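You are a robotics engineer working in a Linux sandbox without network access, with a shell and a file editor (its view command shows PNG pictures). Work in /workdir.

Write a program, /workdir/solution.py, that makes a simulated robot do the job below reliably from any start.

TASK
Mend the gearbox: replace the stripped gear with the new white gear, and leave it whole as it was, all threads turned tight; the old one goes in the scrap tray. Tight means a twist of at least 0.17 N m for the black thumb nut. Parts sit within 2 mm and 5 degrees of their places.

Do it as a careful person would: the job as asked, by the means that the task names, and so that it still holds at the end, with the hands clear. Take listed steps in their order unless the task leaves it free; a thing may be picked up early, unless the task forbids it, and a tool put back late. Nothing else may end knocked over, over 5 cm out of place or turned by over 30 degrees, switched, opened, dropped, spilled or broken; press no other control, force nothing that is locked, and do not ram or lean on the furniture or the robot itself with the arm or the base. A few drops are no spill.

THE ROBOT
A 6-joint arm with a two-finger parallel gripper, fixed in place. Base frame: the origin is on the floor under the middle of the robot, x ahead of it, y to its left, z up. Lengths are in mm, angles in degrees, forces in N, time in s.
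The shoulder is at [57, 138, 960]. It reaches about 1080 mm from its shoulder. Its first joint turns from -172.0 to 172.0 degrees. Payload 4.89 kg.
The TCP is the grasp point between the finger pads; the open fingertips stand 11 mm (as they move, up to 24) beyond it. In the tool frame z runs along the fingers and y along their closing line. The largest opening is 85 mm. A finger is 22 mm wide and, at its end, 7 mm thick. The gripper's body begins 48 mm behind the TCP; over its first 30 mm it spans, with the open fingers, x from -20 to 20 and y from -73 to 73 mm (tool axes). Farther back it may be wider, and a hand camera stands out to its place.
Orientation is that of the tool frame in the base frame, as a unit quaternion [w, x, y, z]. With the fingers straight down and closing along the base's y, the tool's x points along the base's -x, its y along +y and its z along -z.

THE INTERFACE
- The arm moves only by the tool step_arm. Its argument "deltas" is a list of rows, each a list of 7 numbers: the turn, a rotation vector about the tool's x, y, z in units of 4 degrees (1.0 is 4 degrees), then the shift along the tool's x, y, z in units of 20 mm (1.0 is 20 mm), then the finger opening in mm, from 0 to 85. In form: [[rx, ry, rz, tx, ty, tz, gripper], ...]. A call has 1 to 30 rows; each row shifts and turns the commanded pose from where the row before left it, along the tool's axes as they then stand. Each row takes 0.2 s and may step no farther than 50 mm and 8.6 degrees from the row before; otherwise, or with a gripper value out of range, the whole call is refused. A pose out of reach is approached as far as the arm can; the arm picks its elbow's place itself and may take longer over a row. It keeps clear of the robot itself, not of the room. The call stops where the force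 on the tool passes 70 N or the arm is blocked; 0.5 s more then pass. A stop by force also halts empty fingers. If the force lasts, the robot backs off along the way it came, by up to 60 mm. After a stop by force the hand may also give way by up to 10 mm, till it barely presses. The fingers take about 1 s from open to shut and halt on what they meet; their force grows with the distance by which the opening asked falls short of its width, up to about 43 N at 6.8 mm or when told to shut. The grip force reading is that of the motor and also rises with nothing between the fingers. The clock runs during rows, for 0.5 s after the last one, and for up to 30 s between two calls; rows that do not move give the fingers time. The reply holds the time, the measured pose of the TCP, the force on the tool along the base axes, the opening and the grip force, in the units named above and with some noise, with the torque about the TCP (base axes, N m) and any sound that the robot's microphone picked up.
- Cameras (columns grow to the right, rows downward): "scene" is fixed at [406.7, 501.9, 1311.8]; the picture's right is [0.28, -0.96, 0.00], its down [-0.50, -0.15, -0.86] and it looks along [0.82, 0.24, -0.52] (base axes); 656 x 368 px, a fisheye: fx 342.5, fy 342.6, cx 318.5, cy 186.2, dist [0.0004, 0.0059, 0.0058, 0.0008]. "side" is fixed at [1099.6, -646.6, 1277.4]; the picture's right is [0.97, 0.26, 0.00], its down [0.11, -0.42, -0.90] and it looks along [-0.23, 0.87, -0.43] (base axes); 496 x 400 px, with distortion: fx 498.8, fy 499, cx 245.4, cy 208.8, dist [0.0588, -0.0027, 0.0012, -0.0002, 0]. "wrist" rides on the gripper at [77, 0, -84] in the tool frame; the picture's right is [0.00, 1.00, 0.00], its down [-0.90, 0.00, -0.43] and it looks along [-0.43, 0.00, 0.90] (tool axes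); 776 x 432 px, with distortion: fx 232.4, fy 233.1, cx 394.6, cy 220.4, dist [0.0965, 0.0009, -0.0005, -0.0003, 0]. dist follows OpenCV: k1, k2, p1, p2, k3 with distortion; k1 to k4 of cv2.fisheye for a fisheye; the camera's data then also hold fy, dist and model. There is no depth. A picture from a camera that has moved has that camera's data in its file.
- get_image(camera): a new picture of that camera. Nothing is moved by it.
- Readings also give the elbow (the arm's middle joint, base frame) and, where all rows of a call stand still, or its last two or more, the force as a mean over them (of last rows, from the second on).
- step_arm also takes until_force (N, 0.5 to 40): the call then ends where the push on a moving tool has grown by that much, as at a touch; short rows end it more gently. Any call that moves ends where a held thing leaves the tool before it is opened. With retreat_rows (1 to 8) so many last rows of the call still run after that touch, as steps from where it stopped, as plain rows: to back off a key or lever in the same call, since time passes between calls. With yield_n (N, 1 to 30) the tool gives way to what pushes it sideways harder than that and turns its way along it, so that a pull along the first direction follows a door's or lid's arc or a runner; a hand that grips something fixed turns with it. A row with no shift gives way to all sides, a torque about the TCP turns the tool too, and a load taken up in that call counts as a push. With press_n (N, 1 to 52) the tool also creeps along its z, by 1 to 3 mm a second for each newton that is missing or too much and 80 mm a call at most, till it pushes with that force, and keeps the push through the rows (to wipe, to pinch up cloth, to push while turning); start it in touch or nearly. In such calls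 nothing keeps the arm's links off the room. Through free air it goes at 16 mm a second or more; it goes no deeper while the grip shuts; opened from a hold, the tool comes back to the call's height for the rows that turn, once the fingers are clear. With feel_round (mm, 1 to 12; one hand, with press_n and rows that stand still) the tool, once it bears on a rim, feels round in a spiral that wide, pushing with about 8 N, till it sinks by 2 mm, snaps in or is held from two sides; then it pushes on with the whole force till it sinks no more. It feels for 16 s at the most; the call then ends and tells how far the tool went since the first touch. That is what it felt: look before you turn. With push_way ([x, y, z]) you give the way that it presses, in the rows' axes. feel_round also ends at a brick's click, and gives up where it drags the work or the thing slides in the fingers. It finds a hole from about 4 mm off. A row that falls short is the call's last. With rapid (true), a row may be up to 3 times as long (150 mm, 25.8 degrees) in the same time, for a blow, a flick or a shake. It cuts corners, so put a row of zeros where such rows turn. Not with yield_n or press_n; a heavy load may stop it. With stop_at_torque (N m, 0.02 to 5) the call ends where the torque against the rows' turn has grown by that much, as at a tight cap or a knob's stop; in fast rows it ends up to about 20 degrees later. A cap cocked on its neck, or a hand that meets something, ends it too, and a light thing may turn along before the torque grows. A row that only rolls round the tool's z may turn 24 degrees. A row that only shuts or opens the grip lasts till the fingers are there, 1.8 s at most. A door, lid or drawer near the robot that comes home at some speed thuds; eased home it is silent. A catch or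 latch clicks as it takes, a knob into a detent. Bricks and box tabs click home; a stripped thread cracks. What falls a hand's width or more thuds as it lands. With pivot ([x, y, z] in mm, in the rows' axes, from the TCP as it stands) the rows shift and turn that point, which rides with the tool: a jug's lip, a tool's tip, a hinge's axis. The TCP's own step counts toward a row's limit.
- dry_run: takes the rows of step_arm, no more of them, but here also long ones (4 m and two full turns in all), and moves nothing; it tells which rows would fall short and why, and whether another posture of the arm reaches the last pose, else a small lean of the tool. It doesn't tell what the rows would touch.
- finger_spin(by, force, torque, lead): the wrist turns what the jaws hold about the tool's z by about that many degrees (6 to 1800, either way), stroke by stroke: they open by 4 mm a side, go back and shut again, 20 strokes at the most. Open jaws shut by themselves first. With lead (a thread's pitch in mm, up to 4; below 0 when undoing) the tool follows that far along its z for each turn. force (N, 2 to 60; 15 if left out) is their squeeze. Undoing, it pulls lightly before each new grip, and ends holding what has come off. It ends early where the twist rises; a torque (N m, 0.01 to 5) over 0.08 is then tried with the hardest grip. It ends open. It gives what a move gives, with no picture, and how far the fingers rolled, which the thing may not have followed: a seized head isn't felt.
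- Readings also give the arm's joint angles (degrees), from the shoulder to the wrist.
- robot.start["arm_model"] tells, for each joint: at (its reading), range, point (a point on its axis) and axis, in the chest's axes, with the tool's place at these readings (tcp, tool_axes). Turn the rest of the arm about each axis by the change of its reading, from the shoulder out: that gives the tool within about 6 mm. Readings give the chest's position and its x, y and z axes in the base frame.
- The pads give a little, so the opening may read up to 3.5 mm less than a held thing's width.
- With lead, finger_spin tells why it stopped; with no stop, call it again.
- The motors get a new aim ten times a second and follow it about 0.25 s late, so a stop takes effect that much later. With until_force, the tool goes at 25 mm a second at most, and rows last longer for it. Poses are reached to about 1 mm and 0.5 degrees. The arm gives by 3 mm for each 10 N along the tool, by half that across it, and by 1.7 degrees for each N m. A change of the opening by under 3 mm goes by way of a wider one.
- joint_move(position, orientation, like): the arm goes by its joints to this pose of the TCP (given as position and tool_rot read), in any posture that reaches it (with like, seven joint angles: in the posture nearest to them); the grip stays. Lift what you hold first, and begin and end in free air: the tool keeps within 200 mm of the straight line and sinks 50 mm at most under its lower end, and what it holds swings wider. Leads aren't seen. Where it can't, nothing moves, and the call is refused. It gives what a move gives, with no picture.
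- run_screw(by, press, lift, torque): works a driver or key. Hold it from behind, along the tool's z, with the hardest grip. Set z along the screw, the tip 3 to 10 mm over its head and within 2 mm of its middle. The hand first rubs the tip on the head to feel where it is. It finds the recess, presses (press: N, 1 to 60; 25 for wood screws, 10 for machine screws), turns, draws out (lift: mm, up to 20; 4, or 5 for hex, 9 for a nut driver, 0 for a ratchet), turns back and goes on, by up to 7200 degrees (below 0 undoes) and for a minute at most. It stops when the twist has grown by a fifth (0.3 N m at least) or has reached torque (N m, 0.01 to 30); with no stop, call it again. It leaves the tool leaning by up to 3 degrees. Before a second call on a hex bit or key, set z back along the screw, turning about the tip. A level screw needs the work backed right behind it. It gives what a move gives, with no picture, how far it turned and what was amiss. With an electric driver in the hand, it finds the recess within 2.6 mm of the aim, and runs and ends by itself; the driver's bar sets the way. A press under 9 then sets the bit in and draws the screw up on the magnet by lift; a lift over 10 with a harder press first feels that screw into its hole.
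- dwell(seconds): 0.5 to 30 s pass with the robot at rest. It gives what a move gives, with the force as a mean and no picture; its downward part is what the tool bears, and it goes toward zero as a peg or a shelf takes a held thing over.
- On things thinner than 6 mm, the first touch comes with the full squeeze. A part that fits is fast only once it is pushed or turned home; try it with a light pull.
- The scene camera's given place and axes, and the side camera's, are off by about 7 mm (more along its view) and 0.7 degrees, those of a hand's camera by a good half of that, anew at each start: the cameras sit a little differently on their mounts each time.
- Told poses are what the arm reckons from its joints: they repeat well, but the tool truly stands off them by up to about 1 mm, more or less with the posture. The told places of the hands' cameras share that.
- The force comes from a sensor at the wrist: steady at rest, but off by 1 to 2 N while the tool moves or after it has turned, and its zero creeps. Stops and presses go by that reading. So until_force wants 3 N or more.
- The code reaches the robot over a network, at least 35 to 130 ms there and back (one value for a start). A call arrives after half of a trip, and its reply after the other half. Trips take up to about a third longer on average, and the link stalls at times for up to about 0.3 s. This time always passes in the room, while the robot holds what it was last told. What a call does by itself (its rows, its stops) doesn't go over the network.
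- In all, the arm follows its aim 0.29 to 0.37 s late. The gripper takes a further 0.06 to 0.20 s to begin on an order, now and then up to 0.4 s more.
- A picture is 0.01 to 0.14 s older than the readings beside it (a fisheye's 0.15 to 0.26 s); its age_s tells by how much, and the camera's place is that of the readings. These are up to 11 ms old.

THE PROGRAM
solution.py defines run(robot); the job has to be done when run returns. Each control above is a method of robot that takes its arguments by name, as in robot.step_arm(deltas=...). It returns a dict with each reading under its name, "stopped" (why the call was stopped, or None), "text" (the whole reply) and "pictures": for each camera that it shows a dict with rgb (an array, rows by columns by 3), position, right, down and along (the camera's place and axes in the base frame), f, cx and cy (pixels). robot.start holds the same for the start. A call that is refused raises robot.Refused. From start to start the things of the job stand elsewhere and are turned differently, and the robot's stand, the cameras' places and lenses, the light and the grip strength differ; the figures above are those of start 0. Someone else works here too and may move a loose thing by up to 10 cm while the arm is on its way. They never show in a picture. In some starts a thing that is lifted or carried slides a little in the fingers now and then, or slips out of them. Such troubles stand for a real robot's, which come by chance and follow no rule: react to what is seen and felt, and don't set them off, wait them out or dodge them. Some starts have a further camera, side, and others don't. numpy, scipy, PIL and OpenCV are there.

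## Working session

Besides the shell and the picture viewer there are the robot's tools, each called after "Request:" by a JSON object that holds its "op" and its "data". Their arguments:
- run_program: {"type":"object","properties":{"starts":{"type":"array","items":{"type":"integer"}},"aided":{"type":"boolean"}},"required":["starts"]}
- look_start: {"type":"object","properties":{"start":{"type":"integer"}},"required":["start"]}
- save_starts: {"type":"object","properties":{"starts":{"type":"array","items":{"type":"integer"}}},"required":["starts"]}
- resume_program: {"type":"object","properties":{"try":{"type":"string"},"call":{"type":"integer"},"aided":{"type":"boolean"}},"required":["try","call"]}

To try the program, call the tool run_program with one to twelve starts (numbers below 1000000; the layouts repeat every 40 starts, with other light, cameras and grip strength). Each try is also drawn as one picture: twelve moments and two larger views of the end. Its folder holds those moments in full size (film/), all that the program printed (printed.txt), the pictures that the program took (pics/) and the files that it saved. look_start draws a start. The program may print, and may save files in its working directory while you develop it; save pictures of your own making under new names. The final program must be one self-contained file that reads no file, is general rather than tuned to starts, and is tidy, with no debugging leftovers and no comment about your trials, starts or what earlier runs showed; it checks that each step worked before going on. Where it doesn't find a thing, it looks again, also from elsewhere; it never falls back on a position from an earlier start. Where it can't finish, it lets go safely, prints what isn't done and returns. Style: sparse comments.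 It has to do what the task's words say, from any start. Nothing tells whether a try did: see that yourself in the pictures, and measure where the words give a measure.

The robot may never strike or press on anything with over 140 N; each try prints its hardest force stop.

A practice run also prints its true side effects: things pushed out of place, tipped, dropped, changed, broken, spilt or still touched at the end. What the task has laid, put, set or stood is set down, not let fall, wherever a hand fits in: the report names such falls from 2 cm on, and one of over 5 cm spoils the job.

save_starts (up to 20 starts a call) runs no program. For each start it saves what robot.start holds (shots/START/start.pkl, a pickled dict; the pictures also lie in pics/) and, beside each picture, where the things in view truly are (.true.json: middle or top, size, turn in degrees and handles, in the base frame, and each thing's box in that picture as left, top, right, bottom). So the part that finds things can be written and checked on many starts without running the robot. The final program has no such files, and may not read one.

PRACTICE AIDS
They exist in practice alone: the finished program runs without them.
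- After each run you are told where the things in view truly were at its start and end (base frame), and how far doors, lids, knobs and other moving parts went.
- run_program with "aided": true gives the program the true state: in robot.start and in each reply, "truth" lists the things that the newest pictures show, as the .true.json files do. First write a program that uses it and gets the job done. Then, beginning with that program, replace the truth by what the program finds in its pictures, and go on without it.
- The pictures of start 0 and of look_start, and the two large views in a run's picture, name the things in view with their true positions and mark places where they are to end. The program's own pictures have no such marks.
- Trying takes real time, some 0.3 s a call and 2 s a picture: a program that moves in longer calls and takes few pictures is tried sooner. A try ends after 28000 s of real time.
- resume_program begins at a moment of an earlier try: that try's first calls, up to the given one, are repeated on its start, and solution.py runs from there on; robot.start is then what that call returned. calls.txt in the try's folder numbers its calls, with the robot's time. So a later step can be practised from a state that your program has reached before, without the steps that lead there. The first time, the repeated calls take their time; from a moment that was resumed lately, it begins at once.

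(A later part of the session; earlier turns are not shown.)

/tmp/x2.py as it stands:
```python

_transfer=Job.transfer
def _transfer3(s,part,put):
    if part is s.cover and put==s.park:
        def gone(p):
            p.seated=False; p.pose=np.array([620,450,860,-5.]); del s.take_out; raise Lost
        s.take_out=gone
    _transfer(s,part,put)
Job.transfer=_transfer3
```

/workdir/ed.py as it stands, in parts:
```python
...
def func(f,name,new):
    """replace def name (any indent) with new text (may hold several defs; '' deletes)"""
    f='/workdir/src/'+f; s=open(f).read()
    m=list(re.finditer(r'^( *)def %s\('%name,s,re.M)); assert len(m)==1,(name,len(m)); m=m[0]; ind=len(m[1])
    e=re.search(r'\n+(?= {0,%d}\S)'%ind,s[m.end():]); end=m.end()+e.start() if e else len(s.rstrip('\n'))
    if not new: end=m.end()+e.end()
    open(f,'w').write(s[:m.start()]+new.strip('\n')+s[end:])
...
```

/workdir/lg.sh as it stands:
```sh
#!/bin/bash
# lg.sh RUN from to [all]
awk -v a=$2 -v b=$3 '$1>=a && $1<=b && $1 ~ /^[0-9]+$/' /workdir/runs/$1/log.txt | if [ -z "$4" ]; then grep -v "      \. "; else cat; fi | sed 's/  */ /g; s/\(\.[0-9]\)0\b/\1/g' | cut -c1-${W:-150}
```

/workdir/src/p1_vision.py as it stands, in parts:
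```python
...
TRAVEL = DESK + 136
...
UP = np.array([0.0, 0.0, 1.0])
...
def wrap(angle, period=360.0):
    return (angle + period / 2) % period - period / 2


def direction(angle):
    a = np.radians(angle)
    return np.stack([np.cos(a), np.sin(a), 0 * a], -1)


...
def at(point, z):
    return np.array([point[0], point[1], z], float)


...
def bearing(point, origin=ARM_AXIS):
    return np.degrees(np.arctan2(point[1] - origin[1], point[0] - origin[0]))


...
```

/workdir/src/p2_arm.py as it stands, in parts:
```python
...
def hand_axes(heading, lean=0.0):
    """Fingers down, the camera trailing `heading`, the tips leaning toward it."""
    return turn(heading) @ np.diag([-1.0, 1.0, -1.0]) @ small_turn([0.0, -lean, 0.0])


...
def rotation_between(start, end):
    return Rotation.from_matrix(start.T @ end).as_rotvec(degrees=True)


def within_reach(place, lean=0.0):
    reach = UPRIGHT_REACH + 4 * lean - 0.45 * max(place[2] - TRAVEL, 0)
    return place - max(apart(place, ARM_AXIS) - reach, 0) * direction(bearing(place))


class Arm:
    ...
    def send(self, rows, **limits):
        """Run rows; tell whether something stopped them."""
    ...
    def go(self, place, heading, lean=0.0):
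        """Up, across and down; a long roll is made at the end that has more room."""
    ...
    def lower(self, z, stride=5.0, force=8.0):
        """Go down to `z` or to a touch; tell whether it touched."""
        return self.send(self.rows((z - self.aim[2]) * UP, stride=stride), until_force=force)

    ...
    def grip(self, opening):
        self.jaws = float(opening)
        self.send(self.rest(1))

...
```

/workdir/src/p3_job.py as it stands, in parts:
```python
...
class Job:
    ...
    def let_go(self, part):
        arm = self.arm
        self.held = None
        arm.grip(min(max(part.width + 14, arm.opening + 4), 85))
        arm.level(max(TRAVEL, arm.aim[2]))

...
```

```bash
cd /workdir && grep -n "^ *36 " runs/044_start7838/log.txt | cut -c1-600; grep -n "" runs/044_start7838/calls.txt | sed -n 185,200p | cut -c1-400; cat src/hook.py
```

```text
89:36 397       . turn_over 30 (680.50 556.50 959.00) q6 25.40 F [0.3, 0.3, -0.8] T [-0.01, 0.05, -0.02] o 26.00 3.70  REACH
185:185 371.8 s get_image
186:186 375.8 s step_arm
187:187 375.9 s get_image
188:188 377.5 s step_arm
189:189 377.7 s get_image
190:190 380.6 s step_arm
191:191 386.9 s step_arm
192:192 388.3 s step_arm
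193:193 397.4 s step_arm
194:194 399.8 s step_arm
195:195 401.2 s step_arm
196:196 402.2 s step_arm
197:197 403.4 s step_arm
198:198 404.3 s step_arm
199:199 407.3 s step_arm
200:200 407.4 s get_image


# ---- dev hook
import pickle as _pk, os as _os, sys as _sys, traceback as _tb
_run = run
_S = dict(n=0, t=0, pic=0, truth={})
_log = open('log.txt', 'w', buffering=1)
np.set_printoptions(suppress=True, precision=2, linewidth=200)
def _f(x):
    if isinstance(x, Part): return x.name
    if isinstance(x, View): return 'v%s' % getattr(x, 'n', '?')
    if isinstance(x, (tuple, list)): return '(' + ' '.join(map(_f, x)) + ')'
    if isinstance(x, (float, np.floating)): return '%.2f' % x
    if isinstance(x, Shape): return 'S%d' % len(x.fine)
    if callable(x): return getattr(x, '__name__', 'f')
    return str(x)
def L(*a): print('%d %.0f' % (_S['n'], _S['t']), *map(_f, a), file=_log)
class _Robot:
    def __init__(s, r): s.r = r; s.start = r.start; s.Refused = r.Refused
    def __getattr__(s, k):
        def call(**kw):
            rep = getattr(s.r, k)(**kw); _S['n'] += 1
            if k == 'get_image':
                _S['rep'] = rep
                for t in rep.get('truth', []):
                    nm = t['name']
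                    if 'foot_top_z' in t and any(w in nm for w in ('gear', 'nut', 'tray')):
                        v = (*t['centre'][:2], t['foot_top_z'][0], t['yaw'], t.get('tilt'))
                        if v not in _S['truth'].setdefault(nm, [])[-2 if 'nut' in nm else -1:]: _S['truth'][nm].append(v); L('   TRUE', nm, str(v))
            else:
                _S['t'] = rep['time_s']
                L('      .', _sys._getframe(2).f_code.co_name, len(kw.get('deltas', ())), rep['position'], 'q6', rep['joint angles'][-1], 'F', str(rep.get('mean force', rep['contact_force'])), 'T', str(rep['ft_torque']), 'o', rep['opening'], rep['grasp_force'], (rep['stopped'] or '')[11:60], 'REACH' if 'out of reach' in rep['text'] else '', *[x for x in rep['text'].split('\n') if 'sound' in x or 'heard' in x])
            return rep
        return call
def _trace(owner, name):
    f = owner[name] if isinstance(owner, dict) else getattr(owner, name)
    def g(*a, **k):
        b = [x for x in a if not isinstance(x, (Job, Arm))]
        if name in _OUTER: L('>', name, *b)
        try: r = f(*a, **k)
        except Exception as e:
            if not getattr(e, 'told', 0):
                e.told = 1; w = '%s %s@%s:%d %s' % (type(e).__name__, e, name, _tb.extract_tb(e.__traceback__)[1].lineno, _f(b[:1])); L('!!', w); print(_S['n'], w)
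            raise
        if r is not None and not (name == 'fit' and r[1] < 0.5 and 'spot' in _sys._getframe(1).f_code.co_name + _sys._getframe(1).f_code.co_name.replace('fit_mount', 'spot')): L('  =', name, *b[:3], '->', r)
        return r
    g.__name__ = name
    owner.__setitem__(name, g) if isinstance(owner, dict) else setattr(owner, name, g)
_QUIET = ('__init__', 'steps', 'look', 'tall_room', 'crowding', 'best_heading', 'look_from', 'look_down', 'survey', 'frame_shape', 'work_heading', 'held_pose', 'pick_heading', 'seat_pose', 'leads', 'strain', 'regrip_nut', 'find_tray', 'floor_room')
_OUTER = ('transfer', 'take_out', 'pick_up', 'park', 'scrap', 'fit_part', 'search', 'inspect', 'push_home', 'tighten', 'unscrew', 'retrieve_cover', 'drag_clear', 'turn_over')
for _n, _v in list(vars(Job).items()):
    if callable(_v) and _n not in _QUIET and not _n.startswith('spot'): _trace(Job, _n)
for _n in ('fit', 'fit_mount', 'pinion_yaw'): _trace(globals(), _n)
_look = Job.look
def _look2(s):
    v = _look(s); v.n = _S['n']; r = _S['rep']; p = dict(r['pictures']['wrist']); p['rgb'] = cv2.imencode('.png', p['rgb'])[1]
    _pk.dump((p, s.arm.place, s.arm.opening, s.rig, s.mount, r.get('truth', [])), open('v%d.pkl' % v.n, 'wb')); return v
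Job.look = _look2
_steps = Job.steps
def _steps2(s):
    st = _steps(s)
    def wrapped(k, f):
        def g(*a):
            d = {n: v for n, v in vars(s).items() if isinstance(v, np.ndarray)}
            _pk.dump((d, vars(s.desk), [{n: v for n, v in vars(p).items() if not isinstance(v, (Shape, View))} for p in s.parts]), open('state%d.pkl' % k, 'wb')); L('STEP', k); return f(*a)
        return g
    st = [(n, wrapped(k, f), a) for k, (n, f, a) in enumerate(st)]
    if _RESUME:
        d, desk, parts = _pk.load(open('/workdir/runs/%s/state%d.pkl' % _RESUME[:2], 'rb')); vars(s).update(d); vars(s.desk).update(desk)
        for p, q in zip(s.parts, parts): vars(p).update({k: q[k] for k in ('seat', 'seated', 'pose', 'phase', 'proud') if k in q})
        s.arm.open_space = s.frame; s.arm.jaws = min(85.0, float(s.arm.opening)); st = st[_RESUME[1]:_RESUME[2]]
    return st[:_UPTO]
Job.steps = _steps2
def run(robot):
    cv2.setNumThreads(1)
    _run(_Robot(robot)); print('end', _S['n'], _S['t'])
```

View /workdir/runs/044_start7838/film.png

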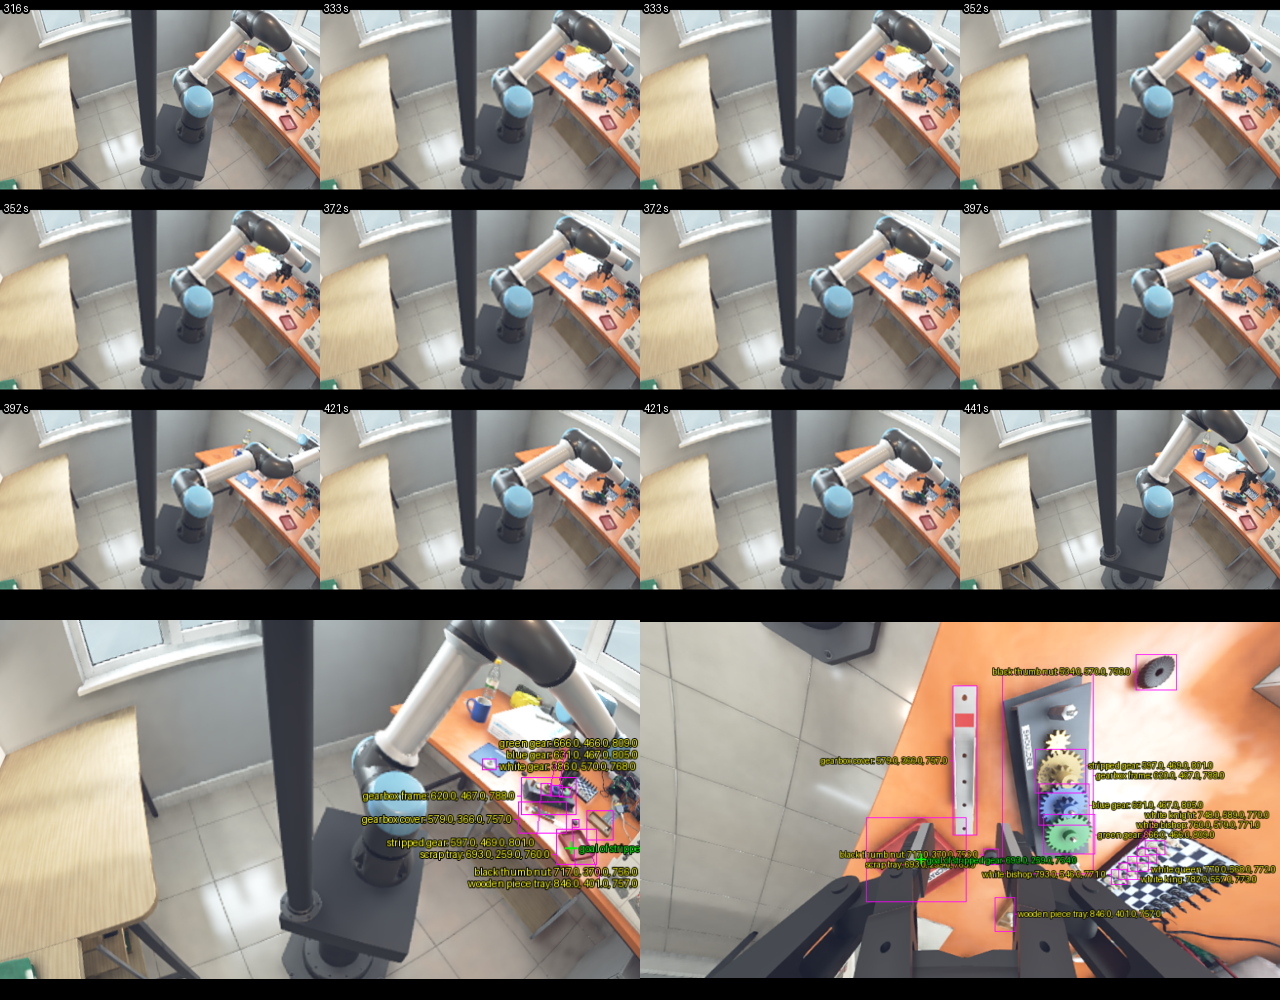

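```bash
cd /workdir && cat src/p1_vision.py
```

```text
"""Mend the gearbox: swap its stripped gear for the new white one.

Lengths are in mm and angles in degrees. A pose is (x, y, z of the foot, yaw); that of a
tilted thing goes on with its roll and pitch.
"""
from contextlib import suppress
from functools import partial

import cv2
import numpy as np
from scipy.spatial.transform import Rotation

DESK = 750.0
TRAY_FLOOR = 4.0
ARM_AXIS = np.array([60.0, 0.0])
UPRIGHT_REACH = 902.0
TRAVEL = DESK + 136
SURVEY_HEIGHT = DESK + 297
NEAR_SURVEY = ((58, 760), (46, 810), (35, 690), (22, 790))  # bearing, distance
WIDE_SURVEY = ((10, 700), (28, 600), (34, 820), (52, 600), (66, 800), (75, 680))
HEADINGS = np.arange(0.0, 360.0, 15.0)
CAMERA_OFFSET = 77.0
ROLL_LIMIT = 168.0
THREAD_PITCH = 0.8
TIGHT = 0.17
WIDE_REACHES = (9, 6, 4, 2.5, 1.5, 1.5)

RED, GREEN, BLUE = np.eye(3)
LIGHT = np.full(3, 0.5)
ANY = np.zeros(3)
UP = np.array([0.0, 0.0, 1.0])


# Geometry

def wrap(angle, period=360.0):
    return (angle + period / 2) % period - period / 2


def direction(angle):
    a = np.radians(angle)
    return np.stack([np.cos(a), np.sin(a), 0 * a], -1)


def turn(angle):
    return np.array([direction(angle), direction(angle + 90.0), UP]).T


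def at(point, z):
    return np.array([point[0], point[1], z], float)


def axes_of(pose):
    return turn(pose[3]) @ small_turn([*pose[4:], 0.0]) if len(pose) > 4 else turn(pose[3])


def to_world(pose, points):
    return np.asarray(points, float) @ axes_of(pose).T + pose[:3]


def to_body(pose, points):
    return (np.asarray(points, float) - pose[:3]) @ axes_of(pose)


def apart(a, b):
    return np.linalg.norm(np.asarray(a)[..., :2] - np.asarray(b)[..., :2], axis=-1)


def bearing(point, origin=ARM_AXIS):
    return np.degrees(np.arctan2(point[1] - origin[1], point[0] - origin[0]))


def lattice(centre, radius, cell):
    steps = np.arange(-round(radius / cell), round(radius / cell) + 1) * float(cell)
    x, y = np.meshgrid(steps, steps)
    return np.stack([x, y, 0 * x], -1) + np.asarray(centre, float)[:3]


def small_turn(degrees):
    return cv2.Rodrigues(np.radians(degrees))[0]


# Shapes. An edge is a row of: place, outward normal, colour change outward, wall height.

def edges(points, normals, change, wall):
    return np.c_[points, normals, np.tile([*change, wall], (len(points), 1))]


def line(start, end, count, change, wall=0.0):
    along = np.subtract(end, start)
    normal = np.cross(along, UP) / np.linalg.norm(along)
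    points = start + np.outer(np.arange(1, count + 1) / (count + 1), along)
    return edges(points, np.tile(normal, (count, 1)), change, wall)


def rectangle(us, vs, z, counts, change, wall=0.0):
    corners = [(us[0], vs[0], z), (us[1], vs[0], z), (us[1], vs[1], z), (us[0], vs[1], z)]
    return np.vstack([line(corners[k], corners[(k + 1) % 4], counts[k % 2], change, wall)
                      for k in range(4)])


def circle(u, z, radius, count, change, wall=0.0):
    normals = direction(np.arange(count) * 360.0 / count)
    return edges(normals * radius + [u, 0, z], normals, change, wall)


def flanks():
    middles = 7.5 + 15.0 * np.arange(24)
    return np.vstack([edges(23.8 * direction(middles + side * 3.3) + 6 * UP,
                            direction(middles + side * 75.0), ANY, np.inf) for side in (-1, 1)])


class Shape:
    """A few edges to search by, many edges to measure by, and boxes that may hide them."""

    def __init__(self, rough, fine, solids=(), yaws=(0.0,)):
        self.rough, self.fine = np.vstack(rough), np.vstack(fine)
        self.solids, self.yaws = list(solids), yaws

    def plus(self, other, offset):
        shift = np.r_[offset, np.zeros(7)]
        solids = self.solids + [np.add(box, offset) for box in other.solids]
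        return Shape([self.rough, other.rough + shift], [self.fine, other.fine + shift],
                     solids, self.yaws)

    def hides(self, points, eye, beyond):
        way = points - eye + 1e-9
        hidden = np.zeros(len(points), bool)
        for low, high in self.solids:
            a, b = (low - eye) / way, (high - eye) / way
            enter, leave = np.minimum(a, b).max(1), np.maximum(a, b).min(1)
            hidden |= (enter < leave) & ((enter < 1) | beyond)
        return hidden

    def seen_from(self, eye):
        rows = self.fine.copy()
        points, normals, walls = rows[:, :3], rows[:, 3:6], rows[:, 9]
        facing = ((eye - points) * normals).sum(1) / (eye[2] - points[:, 2])
        hidden = self.hides(points - normals, eye, False)
        hidden |= np.isinf(walls) & (facing > 0.03)
        points[:, 2] -= np.where(np.isfinite(walls) & (facing > 0), walls, 0)
        hidden |= self.hides(points + 1.5 * normals, eye, False)
        hidden |= self.hides(points + 0.5 * normals, eye, walls > 0)
        return rows[~hidden]


SHAFTS = (-23.15, 11.3, 45.75)
STUDS = (-85.0, 85.0)
ALL_ROUND = np.arange(0.0, 360.0, 3.0)

FRAME = Shape(
    [rectangle((-108, 108), (-40, 40), 0, (8, 4), RED),
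     rectangle((-100, 100), (-33, 33), 35, (8, 4), RED),
     rectangle((-81, -35), (-31, -23), 35, (5, 1), -LIGHT)],
    [rectangle((-108, 108), (-40, 40), 4, (10, 8), RED, 4),
     rectangle((-99.8, 99.8), (-32.85, 32.85), 35.2, (30, 14), RED, np.inf),
     rectangle((-81.3, -34.9), (-30.8, -23.35), 35.6, (16, 6), -LIGHT)],
    [[(-108, -40, 0.5), (108, 40, 3.5)], [(-100, -33, 4), (100, 33, 35)],
     [(-91, -6, 35), (-79, 6, 67)], [(79, -6, 35), (91, 6, 67)]],
    ALL_ROUND)
GEARED_FRAME = Shape([FRAME.rough], [FRAME.fine],
                     FRAME.solids + [[(u - 18, -24, z), (u + 18, 24, z + 6)]
                                     for u, z in zip(SHAFTS, (37, 45, 53))], ALL_ROUND)
COVER_MARKS = Shape(
    [rectangle((-70, -56), (-11, 11), 3, (2, 4), GREEN - RED)],
    [rectangle((-70, -56), (-11, 11), 3.3, (6, 10), GREEN - RED)]
    + [circle(u, 3, 2.85, 16, LIGHT) for u in SHAFTS],
    [[(-96, -13, 0.3), (96, 13, 2.7)], [(-47, 11, 3), (47, 13, 14)],
     [(-47, -13, 3), (47, -11, 14)]])
COVER = Shape(
    [COVER_MARKS.rough, rectangle((-96, 96), (-13, 13), 3, (10, 3), RED - BLUE)],
    [rectangle((-70, -56), (-11, 11), 3.3, (6, 10), GREEN - RED),
     rectangle((-96, 96), (-13, 13), 3, (30, 6), ANY, np.inf)]
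    + [circle(u, 3, 2.75, 12, ANY) for u in SHAFTS + STUDS],
    COVER_MARKS.solids, np.arange(0.0, 360.0, 2.0))
FALLEN_COVER = Shape(
    [COVER_MARKS.rough] * 2 + [rectangle((-96, 96), (-13, 13), 3, (10, 3), -BLUE)],
    [COVER.fine], COVER.solids, COVER.yaws)
OVERTURNED_COVER = Shape(
    [rectangle((-96, 96), (-13, 13), 14, (10, 3), -BLUE)],
    [rectangle((-96, 96), (-13, 13), 14, (24, 6), ANY, np.inf)]
    + [circle(u, 14, 2.75, 12, ANY) for u in STUDS],
    yaws=np.arange(0.0, 180.0, 2.0))
NUT_BORE = Shape([circle(0, 12, 12.5, 12, RED)], [circle(0, 12.6, 2.55, 16, 2 * LIGHT)],
                 [[(-11, -7, 4), (11, 7, 12)], [(-7, -11, 4), (7, 11, 12)]])
NUT = Shape([circle(0, 12, 12.5, 16, RED + BLUE / 2)],
            [NUT_BORE.fine, circle(0, 12.6, 11.6, 32, RED + BLUE / 2, np.inf)])
TRAY = Shape([rectangle((-55, 55), (-55, 55), 15, (6, 6), 2 * GREEN - BLUE)],
             [rectangle((-55, 55), (-55, 55), 19, (12, 12), 2 * GREEN - BLUE, np.inf)],
             yaws=np.arange(0.0, 90.0, 5.0))
COVERED_FRAME = GEARED_FRAME.plus(COVER_MARKS, (0, 0, 67))
GEARBOX = COVERED_FRAME.plus(NUT_BORE, (STUDS[0], 0, 70)).plus(NUT_BORE, (STUDS[1], 0, 70))


def gear_shape(height, change):
    return Shape([circle(0, 6, 23, 24, change)], [flanks(), circle(0, height, 2.7, 24, ANY)])


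# Pictures

def camera_axes(picture):
    return np.array([picture["right"], picture["down"], picture["along"]], float).T


class View:
    """A picture of the wrist camera.

    `rig` is the camera's told place and axes on the hand; `mount` corrects its turn,
    its place and the hand's tilt.
    """

    def __init__(self, picture, hand, opening, rig, mount):
        self.rgb = cv2.GaussianBlur(np.asarray(picture["rgb"], np.float32), (0, 0), 0.6)
        self.focal = np.array([picture["f"], picture.get("fy", picture["f"])])
        self.middle = np.array([picture["cx"], picture["cy"]]) - 0.4
        self.dist = np.array(picture.get("dist", np.zeros(5)), float)
        self.told_axes = camera_axes(picture)
        self.hand, self.hand_axes = hand, self.told_axes @ rig[1].T
        self.told_eye = hand + self.hand_axes @ rig[0]
        self.set_mount(mount)
        self.open = np.zeros(self.rgb.shape[:2], np.uint8)
        self.open[4:-35, 4:-4] = 1
        tip = 24 - 13 * (opening / 85) ** 2.5
        outline = [(x * wide, opening / 2 + out, z) for x in (-1, 1) for wide, out, z in
                   ((12.5, -1, tip), (12.5, 9, tip), (14, -1, -50), (14, 18, tip - 30))]
        knuckle = [(x * 18, y, z) for x in (-1, 1) for y, z in
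                   ((opening / 2, -50), (opening / 2 + 12, tip - 36), (75, -45), (75, -65))]
        for side in (-1, 1):
            for corners in (outline, knuckle):
                self.mask(hand + np.multiply(corners, [1, side, 1]) @ self.hand_axes.T)

    def set_mount(self, mount):
        tilt = small_turn([mount[6], mount[7], 0.0])
        self.eye = self.hand + tilt @ (self.told_eye + self.told_axes @ mount[3:6] - self.hand)
        self.axes = tilt @ self.told_axes @ small_turn(mount[:3])

    def mask(self, corners):
        pixels = np.clip(self.project(corners), -3000, 3000).round().astype(np.int32)
        cv2.fillConvexPoly(self.open, cv2.convexHull(pixels), 0)

    def project(self, points):
        q = (points - self.eye) @ self.axes
        depth = np.maximum(q[..., 2], 1.0)
        x, y = np.clip(q[..., 0] / depth, -5, 5), np.clip(q[..., 1] / depth, -5, 5)
        k1, k2, p1, p2, k3 = self.dist
        r2 = x * x + y * y
        gain = 1 + r2 * (k1 + r2 * (k2 + r2 * k3))
        bent = [x * gain + 2 * p1 * x * y + p2 * (r2 + 2 * x * x),
                y * gain + p1 * (r2 + 2 * y * y) + 2 * p2 * x * y]
        return np.stack(bent, -1) * self.focal + self.middle

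    def sample(self, image, pixels, how=cv2.INTER_CUBIC):
        grid = np.float32(pixels).reshape(-1, pixels.shape[-2], 2)
        values = cv2.remap(image, grid, None, how, borderMode=cv2.BORDER_REPLICATE)
        return values.reshape(pixels.shape[:-1] + image.shape[2:])

    def colours(self, points):
        return self.sample(self.rgb, self.project(points))

    def shows(self, points):
        return self.sample(self.open, self.project(points), cv2.INTER_NEAREST) > 0


def scan(view, shape, centre, radius, count=4, cell=3.0, yaws=None):
    """Search round `centre` for the shape's rough edges; give the best (score, pose) pairs."""
    rough = shape.rough
    margin = int(apart(rough, (0, 0)).max() / cell) + 3
    size = 2 * round(radius / cell) + 1
    planes, layers = {}, {}
    for z in set(rough[:, 2]):
        points = lattice(centre[:3] + z * UP, (size // 2 + margin) * cell, cell)
        planes[z] = np.where(view.shows(points)[..., None], view.colours(points), np.nan)
    for key in {(row[2], *row[6:9]) for row in rough}:
        layers[key] = np.float32(planes[key[0]] @ key[1:] / 40)
    best = np.full((size, size), -1.0, np.float32)
    best_yaw = np.zeros((size, size), np.float32)
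    for yaw in shape.yaws if yaws is None else yaws:
        total = np.zeros((size, size), np.float32)
        middles = rough[:, :3] @ turn(yaw).T / cell + margin
        normals = rough[:, 3:6] @ turn(yaw).T * 1.3
        for row, (x0, y0, _), (x1, y1, _) in zip(rough, np.rint(middles - normals).astype(int),
                                                 np.rint(middles + normals).astype(int)):
            layer = layers[(row[2], *row[6:9])]
            rise = layer[y1:y1 + size, x1:x1 + size] - layer[y0:y0 + size, x0:x0 + size]
            total += np.fmin(np.fmax(rise, -0.1), 1.0)
        best_yaw[total > best] = yaw
        best = np.maximum(best, total)
    best += 0.15 * (cv2.blur(best, (3, 3)) - best)
    found = []
    for _ in range(count):
        i, j = np.unravel_index(best.argmax(), best.shape)
        offset = np.array([j - size // 2, i - size // 2, 0]) * cell
        found.append((best[i, j] / len(rough), np.r_[centre[:3] + offset, best_yaw[i, j]]))
        cv2.circle(best, (int(j), int(i)), 4, -1.0, -1)
    return found


class Match:
    """Where a view shows a shape's edges, sought within `reach` pixels of a given pose."""

    def __init__(self, view, shape, pose, reach):
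        self.view = view
        rows = shape.seen_from(to_body(pose, view.eye))
        world = to_world(pose, rows[:, :3])
        outward = rows[:, 3:6] @ turn(pose[3]).T
        pixels = view.project(world)
        along = view.project(world + 0.1 * np.cross(UP, outward)) - pixels
        normals = np.c_[-along[:, 1], along[:, 0]]
        normals /= np.linalg.norm(normals, axis=1, keepdims=True) + 1e-12
        steps = np.arange(-reach - 1, reach + 1.01, 0.25)
        strips = view.sample(view.rgb, pixels[:, None] + steps[:, None] * normals[:, None])
        rise = strips[:, 6:] - strips[:, :-6]
        change = rows[:, None, 6:9]
        strength = np.where(change.any(2), (rise * change).sum(2), np.linalg.norm(rise, axis=2))
        steps = steps[4:-4]
        before, here, after = strength[:, :-2], strength[:, 1:-1], strength[:, 2:]
        peaks = here * ((here >= before) & (here >= after))
        pick = np.arange(len(rows)), (peaks / (1 + (steps / reach) ** 2)).argmax(1)
        bend = np.minimum((before - 2 * here + after)[pick], -1e-6)
        offsets = steps[pick[1]] + 0.125 * (before - after)[pick] / bend
        shown = view.shows(world)
        hit = shown & (peaks[pick] > 6)
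        self.shown = int(shown.sum())
        self.close = int((hit & (abs(offsets) < 0.9)).sum())
        self.points, self.normals = rows[hit, :3], normals[hit]
        self.targets = (pixels + offsets[:, None] * normals)[hit]

    def errors(self, pose):
        pixels = self.view.project(to_world(pose, self.points))
        return ((pixels - self.targets) * self.normals).sum(1)


def solve(errors, start, prior, spread, scale):
    """Robust least squares, with each unknown held near `prior` according to its `spread`."""
    values = np.array(start, float)
    hold = (0.3 / np.maximum(spread, 1e-4)) ** 2
    for _ in range(4):
        now = errors(values)
        slopes = np.array([errors(values + 1e-3 * step) - now
                           for step in np.eye(len(values))]).T / 1e-3
        weighted = slopes.T / (1 + (now / scale) ** 2)
        values -= np.linalg.solve(weighted @ slopes + np.diag(hold),
                                  weighted @ now + hold * (values - prior))
    return values


def agreement(views, shape, pose):
    """The share of the edges in sight that are where they should be, in the worst view."""
    matches = [Match(view, shape, pose, 2.0) for view in views]
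    return min(m.close / max(m.shown, min(30, len(shape.fine) / 2)) for m in matches)


def fit(views, shape, pose, spread=(9, 9, 0, 9), reaches=(6, 4, 2.5, 1.5, 1.5)):
    """Refine a pose; give it with its agreement."""
    prior = pose = np.array(pose, float)
    for reach in reaches:
        matches = [Match(view, shape, pose, reach) for view in views]
        pose = solve(lambda p: np.concatenate([m.errors(p) for m in matches]),
                     pose, prior, spread, reach / 3)
    return pose, agreement(views, shape, pose)


def fit_loosely(view, shape, pose, radius):
    """Fit from several heights, as the camera may sit well off its told place."""
    seeds = [scan(view, shape, pose[:3] + z * UP, radius, 1, 2.0, pose[3] + np.arange(-2, 3))[0][1]
             for z in (0, 6, -6, 12, -12)]
    return max((fit([view], shape, seed, (9, 9, 9, 9), WIDE_REACHES) for seed in seeds),
               key=lambda item: item[1])


def fit_mount(views, shape, pose):
    """Find the camera's mount and the shape's pose together, from views at several headings."""
    def errors(values):
        for match in matches:
            match.view.set_mount(values[4:])
        return np.concatenate([match.errors(values[:4]) for match in matches])

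    prior = values = np.r_[pose, np.zeros(8)]
    spread = [20, 20, 0, 20, 0.3, 0.3, 0.3, 4, 4, 4, 0.1, 0.1]
    matches = [Match(view, shape, fit_loosely(view, shape, pose, 30)[0], 3) for view in views]
    for scale, reach in ((6, 3), (1, 2), (0.6, 1.5), (0.4, 1.5), (0.4, 1.5)):
        values = solve(errors, values, prior, spread, scale)
        errors(values)
        matches = [Match(view, shape, values[:4], reach) for view in views]
    return values[4:], values[:4], agreement(views, shape, values[:4])


def ripple(view, centres, radius, teeth):
    """How the colour goes up and down `teeth` times round each centre, and how evenly."""
    angles = np.arange(teeth * 6) * 60.0 / teeth
    points = centres[:, None] + radius * direction(angles)
    colours = view.colours(points)
    shown = view.shows(points)
    shown &= np.roll(shown, 3, 1) & np.roll(shown, -3, 1)
    swing = colours - (np.roll(colours, 3, 1) + np.roll(colours, -3, 1)) / 2
    swing *= (shown / (np.linalg.norm(swing, axis=2) + 12))[..., None]
    wave = np.einsum("nac,a->nc", swing, np.exp(1j * np.radians(angles * teeth)))
    return wave * 2 / np.maximum(shown.sum(1), teeth * 2)[:, None]


def find_teeth(view, pose, radius=6.0):
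    """Centre a gear on its ring of teeth and turn it to face a gap; give the ring's clearness."""
    centre = pose[:3] + 6 * UP
    for span, cell in ((radius, 1.0), (min(radius, 0.8), 0.2)):
        centres = lattice(centre, span, cell).reshape(-1, 3)
        waves = ripple(view, centres, 23.6, 24)
        best = np.linalg.norm(waves, axis=1).argmax()
        centre, wave = centres[best], waves[best]
    rays = direction(np.arange(0.0, 360.0, 2.5))
    shown = view.shows(centre + 19.5 * rays) & view.shows(centre + 23 * rays)
    tooth = (view.colours(centre + 19.5 * rays) - view.colours(centre + 23 * rays))[shown].sum(0)
    gap = np.degrees(np.angle(wave @ tooth)) / 24 + 7.5
    return np.r_[centre - 6 * UP, pose[3] + wrap(gap - pose[3], 15)], np.linalg.norm(wave)


def pinion_yaw(view, pose):
    """The yaw at which a gap of the wheel lines up with a tooth of the pinion on it."""
    wave = sum(ripple(view, pose[None, :3] + 15 * UP, radius, 10).sum() for radius in (9, 10.3))
    yaws = pose[3] + 15.0 * np.arange(12)
    return yaws[abs(wrap(yaws - np.degrees(np.angle(wave)) / 10, 36)).argmin()]


def find_bore(view, pose, height, heading):
    """Centre a round part on its bore, which is sought along `heading`."""
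    shifts = [(x, y, height) for x in np.arange(-6, 6.1, 0.3) for y in (-0.5, 0, 0.5)]
    centres = to_world(np.r_[pose[:3], heading], shifts)[:, None]
    rays = direction(HEADINGS)
    rise = (view.colours(centres + 3.6 * rays) - view.colours(centres + 1.7 * rays)).sum(2)
    middle = centres[(rise / (abs(rise) + 15)).sum(1).argmax(), 0]
    bore = [circle(0, height, 2.65, 24, 2 * LIGHT)]
    return fit([view], Shape(bore, bore), np.r_[middle[:2], pose[2:]], (0.5, 0.5, 0, 0), (2, 1.5))


def hsv(rgb):
    """Hue from -60 to 300, saturation and brightness."""
    rgb = np.float32(np.clip(rgb, 0, 255)) / 255
    values = cv2.cvtColor(rgb.reshape(1, -1, 3), cv2.COLOR_RGB2HSV).reshape(rgb.shape)
    return (values[..., 0] + 60) % 360 - 60, values[..., 1], values[..., 2]


def colour_name(view, centre, radius):
    points = centre + radius * direction(np.arange(0.0, 360.0, 10.0))
    shown = view.shows(points)
    if not shown.any():
        return None
    hue, saturation, brightness = hsv(np.median(view.colours(points)[shown], axis=0))
    if saturation > 0.2 and 100 < hue < 180:
        return "green"
    if saturation > 0.42 and 200 < hue < 250 and brightness > 0.3:
        return "blue"
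    if saturation > 0.14 and 30 < hue < 80:
        return "tan"
    if saturation > 0.25 and hue <= 30:
        return "red" if hue < 10 else "orange"
    return "grey"
```

```bash
cd /workdir && cat build.py ed.py; cat src/chaos.py | head -50
```

```text
import sys,glob
# build.py clean | build.py dev [upto] | build.py dev RUN STEP END ; extra file via env X
import os
s=''.join(open(f).read() for f in sorted(glob.glob('/workdir/src/p[0-9]_*.py')))
a=sys.argv[1:]
if a[0]=='dev':
    s+='\n_RESUME=%r\n_UPTO=%r\n'%((a[1],int(a[2]),int(a[3])) if len(a)>2 else None,int(a[1]) if len(a)==2 else None)+open('/workdir/src/hook.py').read()
    if os.environ.get('X'): s+=open(os.environ['X']).read()
compile(s,'s','exec'); open('/workdir/solution.py','w').write(s)
import re
def rep(f,*pairs):
    f='/workdir/src/'+f; s=open(f).read()
    for a,b in zip(pairs[::2],pairs[1::2]):
        assert s.count(a)==1,(s.count(a),a); s=s.replace(a,b)
    open(f,'w').write(s)
def func(f,name,new):
    """replace def name (any indent) with new text (may hold several defs; '' deletes)"""
    f='/workdir/src/'+f; s=open(f).read()
    m=list(re.finditer(r'^( *)def %s\('%name,s,re.M)); assert len(m)==1,(name,len(m)); m=m[0]; ind=len(m[1])
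    e=re.search(r'\n+(?= {0,%d}\S)'%ind,s[m.end():]); end=m.end()+e.start() if e else len(s.rstrip('\n'))
    if not new: end=m.end()+e.end()
    open(f,'w').write(s[:m.start()]+new.strip('\n')+s[end:])
V,A,J='p1_vision.py','p2_arm.py','p3_job.py'

_C=dict(job=None,armed=False,rng=None,note='')
_level=Arm.level
def _level2(s,z,stride=25.0):
    job=_C['job']
    if _C['armed'] and job.held and _sys._getframe(1).f_code.co_name in('lift_off','pick_up'):
        _C['armed']=False; rng=_C['rng']; h=min(rng.uniform(0.3,1.7),0.98)*min(z-s.aim[2],70)
        rows=s.rows(h*UP,stride=25); s.jaws=job.held.width+3.5; rows+=s.rows(at(rng.normal(0,2.5,2),0)*(job.held is job.cover))+s.rest(1); s.jaws=0.0; rows+=s.rows((z-s.aim[2])*UP,stride=25)+s.rest(3)
        _C['note']='h%d'%h; _C['want']=job.held
        return s.send(rows)
    return _level(s,z,stride)
Arm.level=_level2
_look3=Job.look
def _look4(s):
    v=_look3(s); p=_C.get('want')
    if p:
        key=p.name.split()[-1] if not p.colour else p.name
        T=[t for t in _S['rep'].get('truth',[]) if key in t['name']]
        others=[q for q in s.nuts if q is not p] if p in s.nuts else []
        T=[t for t in T if all(apart(t['centre'],s.seat_pose(q) if q.seated else q.pose)>8 for q in others)]
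        if T:
            t=T[0]; b=to_body(s.frame,t['centre'])-p.seat; _C['note']+=' du%d dv%d z%d tilt%d v%d'%(b[0],b[1],t['foot_top_z'][0]-750,t['tilt'],v.n); _C['want']=None
    return v
Job.look=_look4
_transfer=Job.transfer
def _transfer2(s,part,put):
    if _C['rng'] is None: _C['rng']=np.random.default_rng(int(s.frame[0]*1000))
    if getattr(part,'gone',0): return
    _C.update(job=s,armed=_WHO(s,part,put),note='')
    try: _transfer(s,part,put); r='ok%d'%s.attempt
    except Stuck as e:
        r='STUCK'; part.gone=1
        if s.held or part.seated: raise
    finally:
        if _C['note']: _print(part.name[:5],put.__name__[:4],_C['note'],r)
Job.transfer=_transfer2
_print=print
def print(*a,**k):
    if k: _print(*a,**k)
_WHO=lambda s,part,put: True
```

```bash
cd /workdir && python - <<'E'
import sys; sys.path.insert(0,'/workdir'); from ed import *
func(J,'turn_over','''
    def turn_over(self, pose):
        """Let the cover swing down from a loose grip on one end, and lay it down the other way."""
        arm = self.arm
        heading = bearing(pose) + wrap(pose[3] - bearing(pose), 180)
        end = pose[:3] + 26 * UP + 90 * direction(heading)
        arm.go(at(end, TRAVEL), heading)
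        if arm.lower(end[2], 4):
            raise Blocked
        arm.grip(self.cover.width - 0.6 - 0.2 * self.attempt)
        swing = [(0, 150, 0), (40, 195, 0), (50, 195, 42)]  # back, up, lean
        swing += [(180 * y, 170 * x, 42 * x) for x, y, _ in direction(np.arange(20.0, 91.0, 10.0))]
        rows = []
        for back, up, lean in swing:
            place = within_reach(end - back * direction(heading) + up * UP)
            rows += arm.rows(place - arm.aim,
                             rotation_between(arm.aim_axes, hand_axes(heading, lean)), 10, 4)
        arm.send(rows, until_force=15)
        arm.lower(end[2])
        self.let_go(self.cover)
''')
E
X=/tmp/x2.py python build.py dev 041_start7838 3 4
```

```text
(no output)
```

Request:
{"op": "resume_program", "data": {"try": "040_start7838", "call": 157, "aided": true}}

```text
start 7838: the program ran to its end; ended at 474 s after 74 calls; force stops 0; side effects: none; picture: runs/045_start7838/film.png
truly, at the start (base frame, mm): gearbox frame middle [620.0, 467.0, 788.0], turned -1.0 degrees; gearbox cover middle [620.0, 467.0, 824.0], turned -1.0 degrees; white gear middle [386.0, 570.0, 768.0], turned 175.0 degrees; blue gear middle [631.0, 467.0, 805.0], turned -1.0 degrees; green gear middle [666.0, 466.0, 809.0], turned -1.0 degrees; black thumb nut middle [535.0, 468.0, 826.0], turned -1.0 degrees; black thumb nut middle [705.0, 466.0, 826.0], turned -1.0 degrees; stripped gear middle [597.0, 469.0, 801.0], turned -1.0 degrees; tray scrap top [693.0, 259.0, 754.0], turned -68.0 degrees; spares tray middle [410.0, 620.0, 754.0], turned -35.0 degrees
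truly, at the end (base frame, mm): gearbox frame middle [620.0, 462.0, 788.0], turned 2.0 degrees; gearbox cover middle [579.0, 366.0, 757.0], turned -16.0 degrees; white gear middle [386.0, 570.0, 768.0], turned 175.0 degrees; blue gear middle [631.0, 462.0, 805.0], turned 2.0 degrees; green gear middle [665.0, 463.0, 809.0], turned 2.0 degrees; black thumb nut middle [534.0, 568.0, 756.0], turned -87.0 degrees; black thumb nut middle [717.0, 370.0, 756.0], turned 71.0 degrees; stripped gear middle [597.0, 463.0, 801.0], turned 1.0 degrees; tray scrap top [693.0, 259.0, 754.0], turned -68.0 degrees; scrap tray middle [693.0, 259.0, 760.0], turned -68.0 degrees; wooden piece tray middle [846.0, 401.0, 757.0], turned -41.0 degrees; white queen middle [769.0, 569.0, 772.0], turned -33.0 degrees; white king middle [780.0, 558.0, 773.0], turned -45.0 degrees; white bishop middle [791.0, 547.0, 771.0], turned -19.0 degrees; white bishop middle [758.0, 580.0, 771.0], turned -16.0 degrees; white knight middle [747.0, 590.0, 770.0], turned 59.0 degrees
23 Lost @pick_up:1165 (cover)
44 Blocked @grasp:1033 (cover)
end 74 473.7
```

```bash
cd /workdir && W=200 ./lg.sh 045_start7838 0 80 all | grep -v "= fit" | head -110
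```

```text
0 0 STEP 3
0 0 > transfer cover park
1 321 . grip 1 (619.8 506.6 884.8) q6 -58.0 F [2.99, 2.11, -3.93] T [-0.25, 0.36, 0.06] o 43.9 0.1 
2 322 . level 1 (620.0 506.5 886.5) q6 -58.0 F [2.8, 2.5, -4.2] T [-0.31, 0.33, 0.06] o 43.9 0.1 
3 323 . go 3 (620.2 505.7 886.3) q6 -58.0 F [3.07, 2.38, -4.18] T [-0.29, 0.39, 0.04] o 43.9 0.1 
4 323 TRUE gearbox frame (620.0, 467.0, 750.0, -1.0, 0)
4 323 TRUE gearbox cover (623.0, 534.0, 750.0, 5.0, 180)
4 323 TRUE white gear (386.0, 570.0, 754.0, 175.0, 0)
4 323 TRUE blue gear (631.0, 467.0, 795.0, -1.0, 0)
4 323 TRUE green gear (666.0, 466.0, 803.0, -1.0, 0)
4 323 TRUE black thumb nut (535.0, 563.0, 750.0, -86.0, 0)
4 323 TRUE black thumb nut (717.0, 370.0, 750.0, 71.0, 0)
4 323 TRUE stripped gear (597.0, 469.0, 787.0, -1.0, 0)
4 323 = track_frame 90.0 -> v4
5 325 . go 5 (643.8 496.8 886.1) q6 -19.0 F [1.82, 1.22, -2.54] T [-0.16, 0.2, 0.03] o 43.9 0.1 
6 325 = track_frame 50.0 -> v6
6 325 = is_home cover -> False
6 325 > pick_up cover
6 325 > retrieve_cover
7 327 . go 5 (620.2 487.8 886.6) q6 -59.0 F [3.35, 2.47, -3.7] T [-0.28, 0.41, 0.06] o 42.1 0.0 
9 331 . go 5 (644.9 479.4 886.1) q6 -20.4 F [1.82, 1.28, -2.48] T [-0.14, 0.17, 0.04] o 42.1 0.0 
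10 331 = retrieve_cover -> False
10 331 > search cover spot_either_side [620. 450. 860. -5.] 40
11 334 . go 4 (630.4 488.5 886.7) q6 -45.3 F [2.7, 1.76, -3.32] T [-0.25, 0.32, 0.05] o 42.1 0.0 
13 337 . go 10 (620.6 495.8 886.3) q6 121.0 F [-2.31, -2.81, 2.95] T [0.36, -0.29, -0.09] o 42.1 0.0 
14 337 = search cover spot_either_side [620. 450. 860. -5.] -> (v14 [623.39 534.08 749.91 4.87 180. 0. ])
14 337 > turn_over [623.39 534.08 749.91 4.87 180. 0. ]
15 340 . go 9 (712.0 542.3 886.3) q6 25.5 F [0.26, 0.07, -0.28] T [0.02, -0.04, 0.01] o 42.1 0.1 
16 347 . lower 28 (712.5 542.8 776.2) q6 25.6 F [0.5, -0.3, 0.2] T [0.03, 0.05, -0.02] o 42.1 0.0 
17 348 . grip 1 (712.4 542.8 776.1) q6 25.6 F [0.51, -0.14, 0.29] T [0.03, 0.08, -0.03] o 25.5 2.3 
18 358 . turn_over 30 (666.8 538.5 970.9) q6 28.0 F [0.3, -0.8, -1.4] T [0.1, 0.01, 0.08] o 26.0 2.8 
19 369 . turn_over 30 (537.1 526.6 805.6) q6 33.0 F [0.0, 0.6, 1.3] T [-0.08, 0.01, 0.01] o 24.8 0.1 
20 371 . turn_over 3 (535.5 527.4 781.8) q6 32.3 F [-1.4, 4.9, 13.3] T [-0.35, -0.12, -0.05] o 24.8 0.1 
21 372 . lower 1 (535.6 527.4 781.8) q6 32.4 F [-1.22, 3.9, 12.71] T [-0.24, -0.09, -0.09] o 24.8 0.1 
22 374 . grip 1 (534.5 529.2 782.6) q6 32.6 F [-0.73, 4.37, 0.82] T [-0.08, 0.08, -0.1] o 39.1 0.1 
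23 376 . level 5 (533.8 525.9 886.4) q6 31.9 F [-0.3, 0.0, -1.1] T [-0.01, -0.03, -0.03] o 39.6 0.0 
23 376 !! Lost @pick_up:1165 (cover)
24 378 . grip 1 (533.8 525.9 886.5) q6 31.9 F [0.41, 0.15, -0.82] T [-0.01, 0.07, -0.03] o 43.7 0.0 
25 379 . level 1 (533.8 525.9 886.5) q6 31.9 F [0.33, 0.09, -0.91] T [-0.01, 0.04, -0.02] o 43.7 0.1 
25 379 > pick_up cover
25 379 > retrieve_cover
26 381 . go 8 (623.9 572.0 886.4) q6 -53.5 F [2.58, 2.69, -3.62] T [-0.32, 0.26, 0.07] o 42.1 0.0 
27 381 TRUE gearbox frame (620.0, 463.0, 750.0, 2.0, 0)
27 381 TRUE gearbox cover (625.0, 530.0, 750.0, -171.0, 0)
27 381 TRUE blue gear (631.0, 463.0, 795.0, 2.0, 0)
27 381 TRUE green gear (665.0, 464.0, 803.0, 2.0, 0)
27 381 TRUE black thumb nut (534.0, 568.0, 750.0, -87.0, 0)
27 381 TRUE stripped gear (597.0, 464.0, 787.0, 1.0, 0)
28 385 . go 5 (648.2 563.5 886.0) q6 -15.2 F [1.23, 1.54, -2.39] T [-0.18, 0.17, 0.05] o 42.1 0.0 
29 385 = retrieve_cover -> False
29 385 > search cover spot_either_side [623.39 534.08 749.91 4.87] 40
30 389 . go 10 (623.7 494.8 886.1) q6 120.7 F [-2.84, -2.21, 2.97] T [0.27, -0.4, -0.09] o 42.1 0.0 
31 389 = search cover spot_either_side [623.39 534.08 749.91 4.87] -> (v31 [625.5 530.39 752. 188.58])
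32 393 . go 16 (626.1 530.9 872.4) q6 -155.7 F [3.7, 3.5, -4.6] T [-0.47, 0.47, 0.1] o 42.1 0.0 
33 398 . lower 16 (625.9 531.3 794.6) q6 -155.7 F [-0.4, 0.6, 0.4] T [0.03, -0.05, -0.02] o 42.1 0.0 
34 399 . settle 2 (625.7 530.8 794.8) q6 -155.8 F [1.1, 3.0, -0.4] T [0.06, -0.07, 0.04] o 42.1 0.0 
35 400 . settle 2 (625.6 530.7 794.8) q6 -155.4 F [1.5, 3.1, -0.4] T [0.05, 0.01, 0.04] o 42.1 0.2 
36 401 . settle 2 (625.6 530.7 794.8) q6 -155.4 F [1.5, 3.0, -0.8] T [0.06, -0.01, 0.05] o 42.1 0.0 
37 402 . settle 2 (625.4 530.4 794.9) q6 -155.5 F [1.9, 3.2, -0.9] T [0.04, 0.03, 0.04] o 42.1 0.0 
39 404 . settle 2 (625.4 530.4 794.9) q6 -155.5 F [1.8, 2.9, -0.8] T [0.08, 0.02, 0.04] o 42.1 0.0 
40 405 . settle 2 (625.2 529.8 795.0) q6 -155.0 F [1.6, 3.6, -1.2] T [0.0, -0.01, 0.05] o 42.1 0.1 
41 406 . settle 2 (625.1 529.4 795.1) q6 -155.1 F [-0.6, 3.4, 0.8] T [-0.07, 0.04, -0.05] o 42.1 0.1 
42 407 . settle 2 (625.0 529.4 795.1) q6 -155.5 F [-0.2, 3.4, 0.5] T [-0.06, 0.04, -0.03] o 42.1 0.0 
43 408 . settle 2 (624.9 529.4 795.1) q6 -155.5 F [-0.2, 3.1, 0.8] T [-0.03, 0.03, -0.02] o 42.1 0.1 
44 410 . lower 6 (625.4 531.0 781.4) q6 -155.5 F [0.4, 3.8, -1.5] T [0.05, 0.02, 0.02] o 41.6 0.0 row 6: the force on the tool changed by as much a 
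44 410 !! Blocked @grasp:1033 (cover)
44 410 > drag_clear [625.5 530.39 752. 188.58]
45 412 . level 5 (625.0 529.4 887.1) q6 -155.5 F [-0.3, -0.4, -0.2] T [0.05, -0.04, -0.02] o 42.1 0.2 
46 416 . go 14 (626.4 523.1 886.8) q6 114.5 F [-7.13, -6.02, 7.96] T [0.73, -0.95, -0.19] o 42.1 0.1 
47 420 . lower 19 (626.3 522.3 795.7) q6 114.4 F [0.4, 0.0, 0.5] T [0.01, 0.06, 0.03] o 42.1 0.0 
48 424 . lower 18 (626.4 522.8 786.2) q6 114.5 F [0.0, -0.5, 1.2] T [0.08, -0.02, -0.01] o 42.3 0.1 row 14: the force on the tool changed by as much 
49 426 . drag_clear 5 (623.9 541.9 785.9) q6 115.8 F [0.7, -2.8, 5.5] T [0.02, -0.04, -0.02] o 42.3 1.0 
50 427 . grip 1 (623.7 542.1 786.0) q6 115.8 F [0.2, -0.27, -0.23] T [0.05, 0.04, -0.02] o 46.5 0.0 
51 429 . level 4 (623.3 542.0 883.0) q6 115.8 F [-0.3, -0.1, -0.5] T [0.01, -0.05, -0.03] o 46.5 0.0 
51 429 > pick_up cover
51 429 > retrieve_cover
52 432 . go 10 (625.4 568.0 883.4) q6 -53.7 F [5.6, 4.39, -6.77] T [-0.54, 0.67, 0.11] o 42.3 0.0 
53 432 TRUE gearbox frame (620.0, 462.0, 750.0, 2.0, 0)
53 432 TRUE gearbox cover (623.0, 543.0, 750.0, -172.0, 0)
53 432 TRUE blue gear (631.0, 462.0, 795.0, 2.0, 0)
53 432 TRUE green gear (665.0, 463.0, 803.0, 2.0, 0)
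53 432 TRUE stripped gear (597.0, 463.0, 787.0, 1.0, 0)
54 434 . level 1 (626.4 568.2 885.1) q6 -53.7 F [5.1, 4.2, -6.9] T [-0.52, 0.62, 0.14] o 42.3 0.1 
55 436 . go 5 (650.8 558.7 884.6) q6 -15.3 F [3.7, 3.85, -5.46] T [-0.48, 0.42, 0.09] o 42.3 0.2 
56 436 = retrieve_cover -> False
56 436 > search cover spot_either_side [625.5 530.39 752. 188.58] 40
57 441 . go 10 (626.3 490.1 885.9) q6 120.5 F [-0.3, 0.06, -0.1] T [0.03, -0.06, -0.02] o 42.3 0.1 
58 441 = search cover spot_either_side [625.5 530.39 752. 188.58] -> (v58 [623.89 542.93 752. 188.56])
59 445 . go 16 (624.0 542.8 871.4) q6 -154.4 F [7.0, 5.7, -7.6] T [-0.72, 0.89, 0.19] o 42.3 0.1 
60 449 . lower 16 (624.2 542.6 794.0) q6 -154.4 F [-0.4, -0.2, -0.2] T [0.03, -0.03, 0.02] o 42.3 0.0 
61 450 . settle 2 (624.1 542.6 794.0) q6 -154.9 F [-0.7, -0.2, -0.1] T [0.05, -0.09, 0.0] o 42.3 0.0 
62 452 . settle 2 (623.5 543.7 794.1) q6 -154.3 F [-0.9, -0.6, -0.6] T [0.09, -0.12, 0.0] o 42.3 0.0 
63 453 . settle 2 (623.9 542.7 794.0) q6 -154.4 F [-0.5, 0.2, -0.3] T [-0.01, -0.06, -0.01] o 42.3 0.1 
65 455 . lower 6 (624.1 542.8 776.3) q6 -154.4 F [-0.5, -0.2, 0.1] T [0.01, -0.07, 0.0] o 42.3 0.1 
66 456 . grip 1 (624.0 542.6 776.6) q6 -154.4 F [-0.26, -0.12, 0.57] T [-0.02, -0.1, 0.0] o 26.0 37.2 
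67 456 TRUE gearbox cover (623.0, 542.0, 750.0, -172.0, 0)
67 456 = measure_held cover v67 [623.92 542.74 750.38 188.51] -> [622.65 541.37 750.38 188.38]
68 458 . level 5 (623.6 542.2 885.3) q6 -154.4 F [-0.2, 0.3, -0.9] T [-0.05, -0.05, -0.03] o 26.0 36.7 
68 458 > park cover
68 458 = parking_place cover False -> [577.74 366.09 750. -15.88]
68 458 = parking_place cover False -> [577.74 366.09 750. -15.88]
69 462 . go 15 (577.9 365.9 885.5) q6 38.9 F [-4.52, -4.16, 4.62] T [0.39, -0.53, -0.13] o 26.0 36.7 
70 467 . lower 21 (577.9 366.1 784.5) q6 38.8 F [-0.3, -0.2, 0.1] T [0.05, -0.05, 0.01] o 26.0 36.6 
71 469 . lower 17 (577.9 366.0 778.4) q6 38.8 F [0.1, -0.6, 0.0] T [0.08, 0.06, 0.02] o 26.0 37.0 row 7: the force on the tool changed by as much a 
72 471 . grip 1 (577.9 366.0 778.4) q6 38.8 F [-0.11, -0.55, -0.01] T [0.05, 0.02, 0.01] o 40.0 0.0 
73 472 . level 5 (577.5 365.7 886.1) q6 38.8 F [-0.3, -0.2, -1.2] T [0.02, -0.04, -0.03] o 40.0 0.1 
73 472 = set_down cover 750.0 5 -> True
73 472 = park cover -> True
74 474 . level 2 (577.7 365.1 916.3) q6 38.7 F [-0.1, -0.5, -0.8] T [0.05, -0.01, -0.02] o 40.0 0.0 
```

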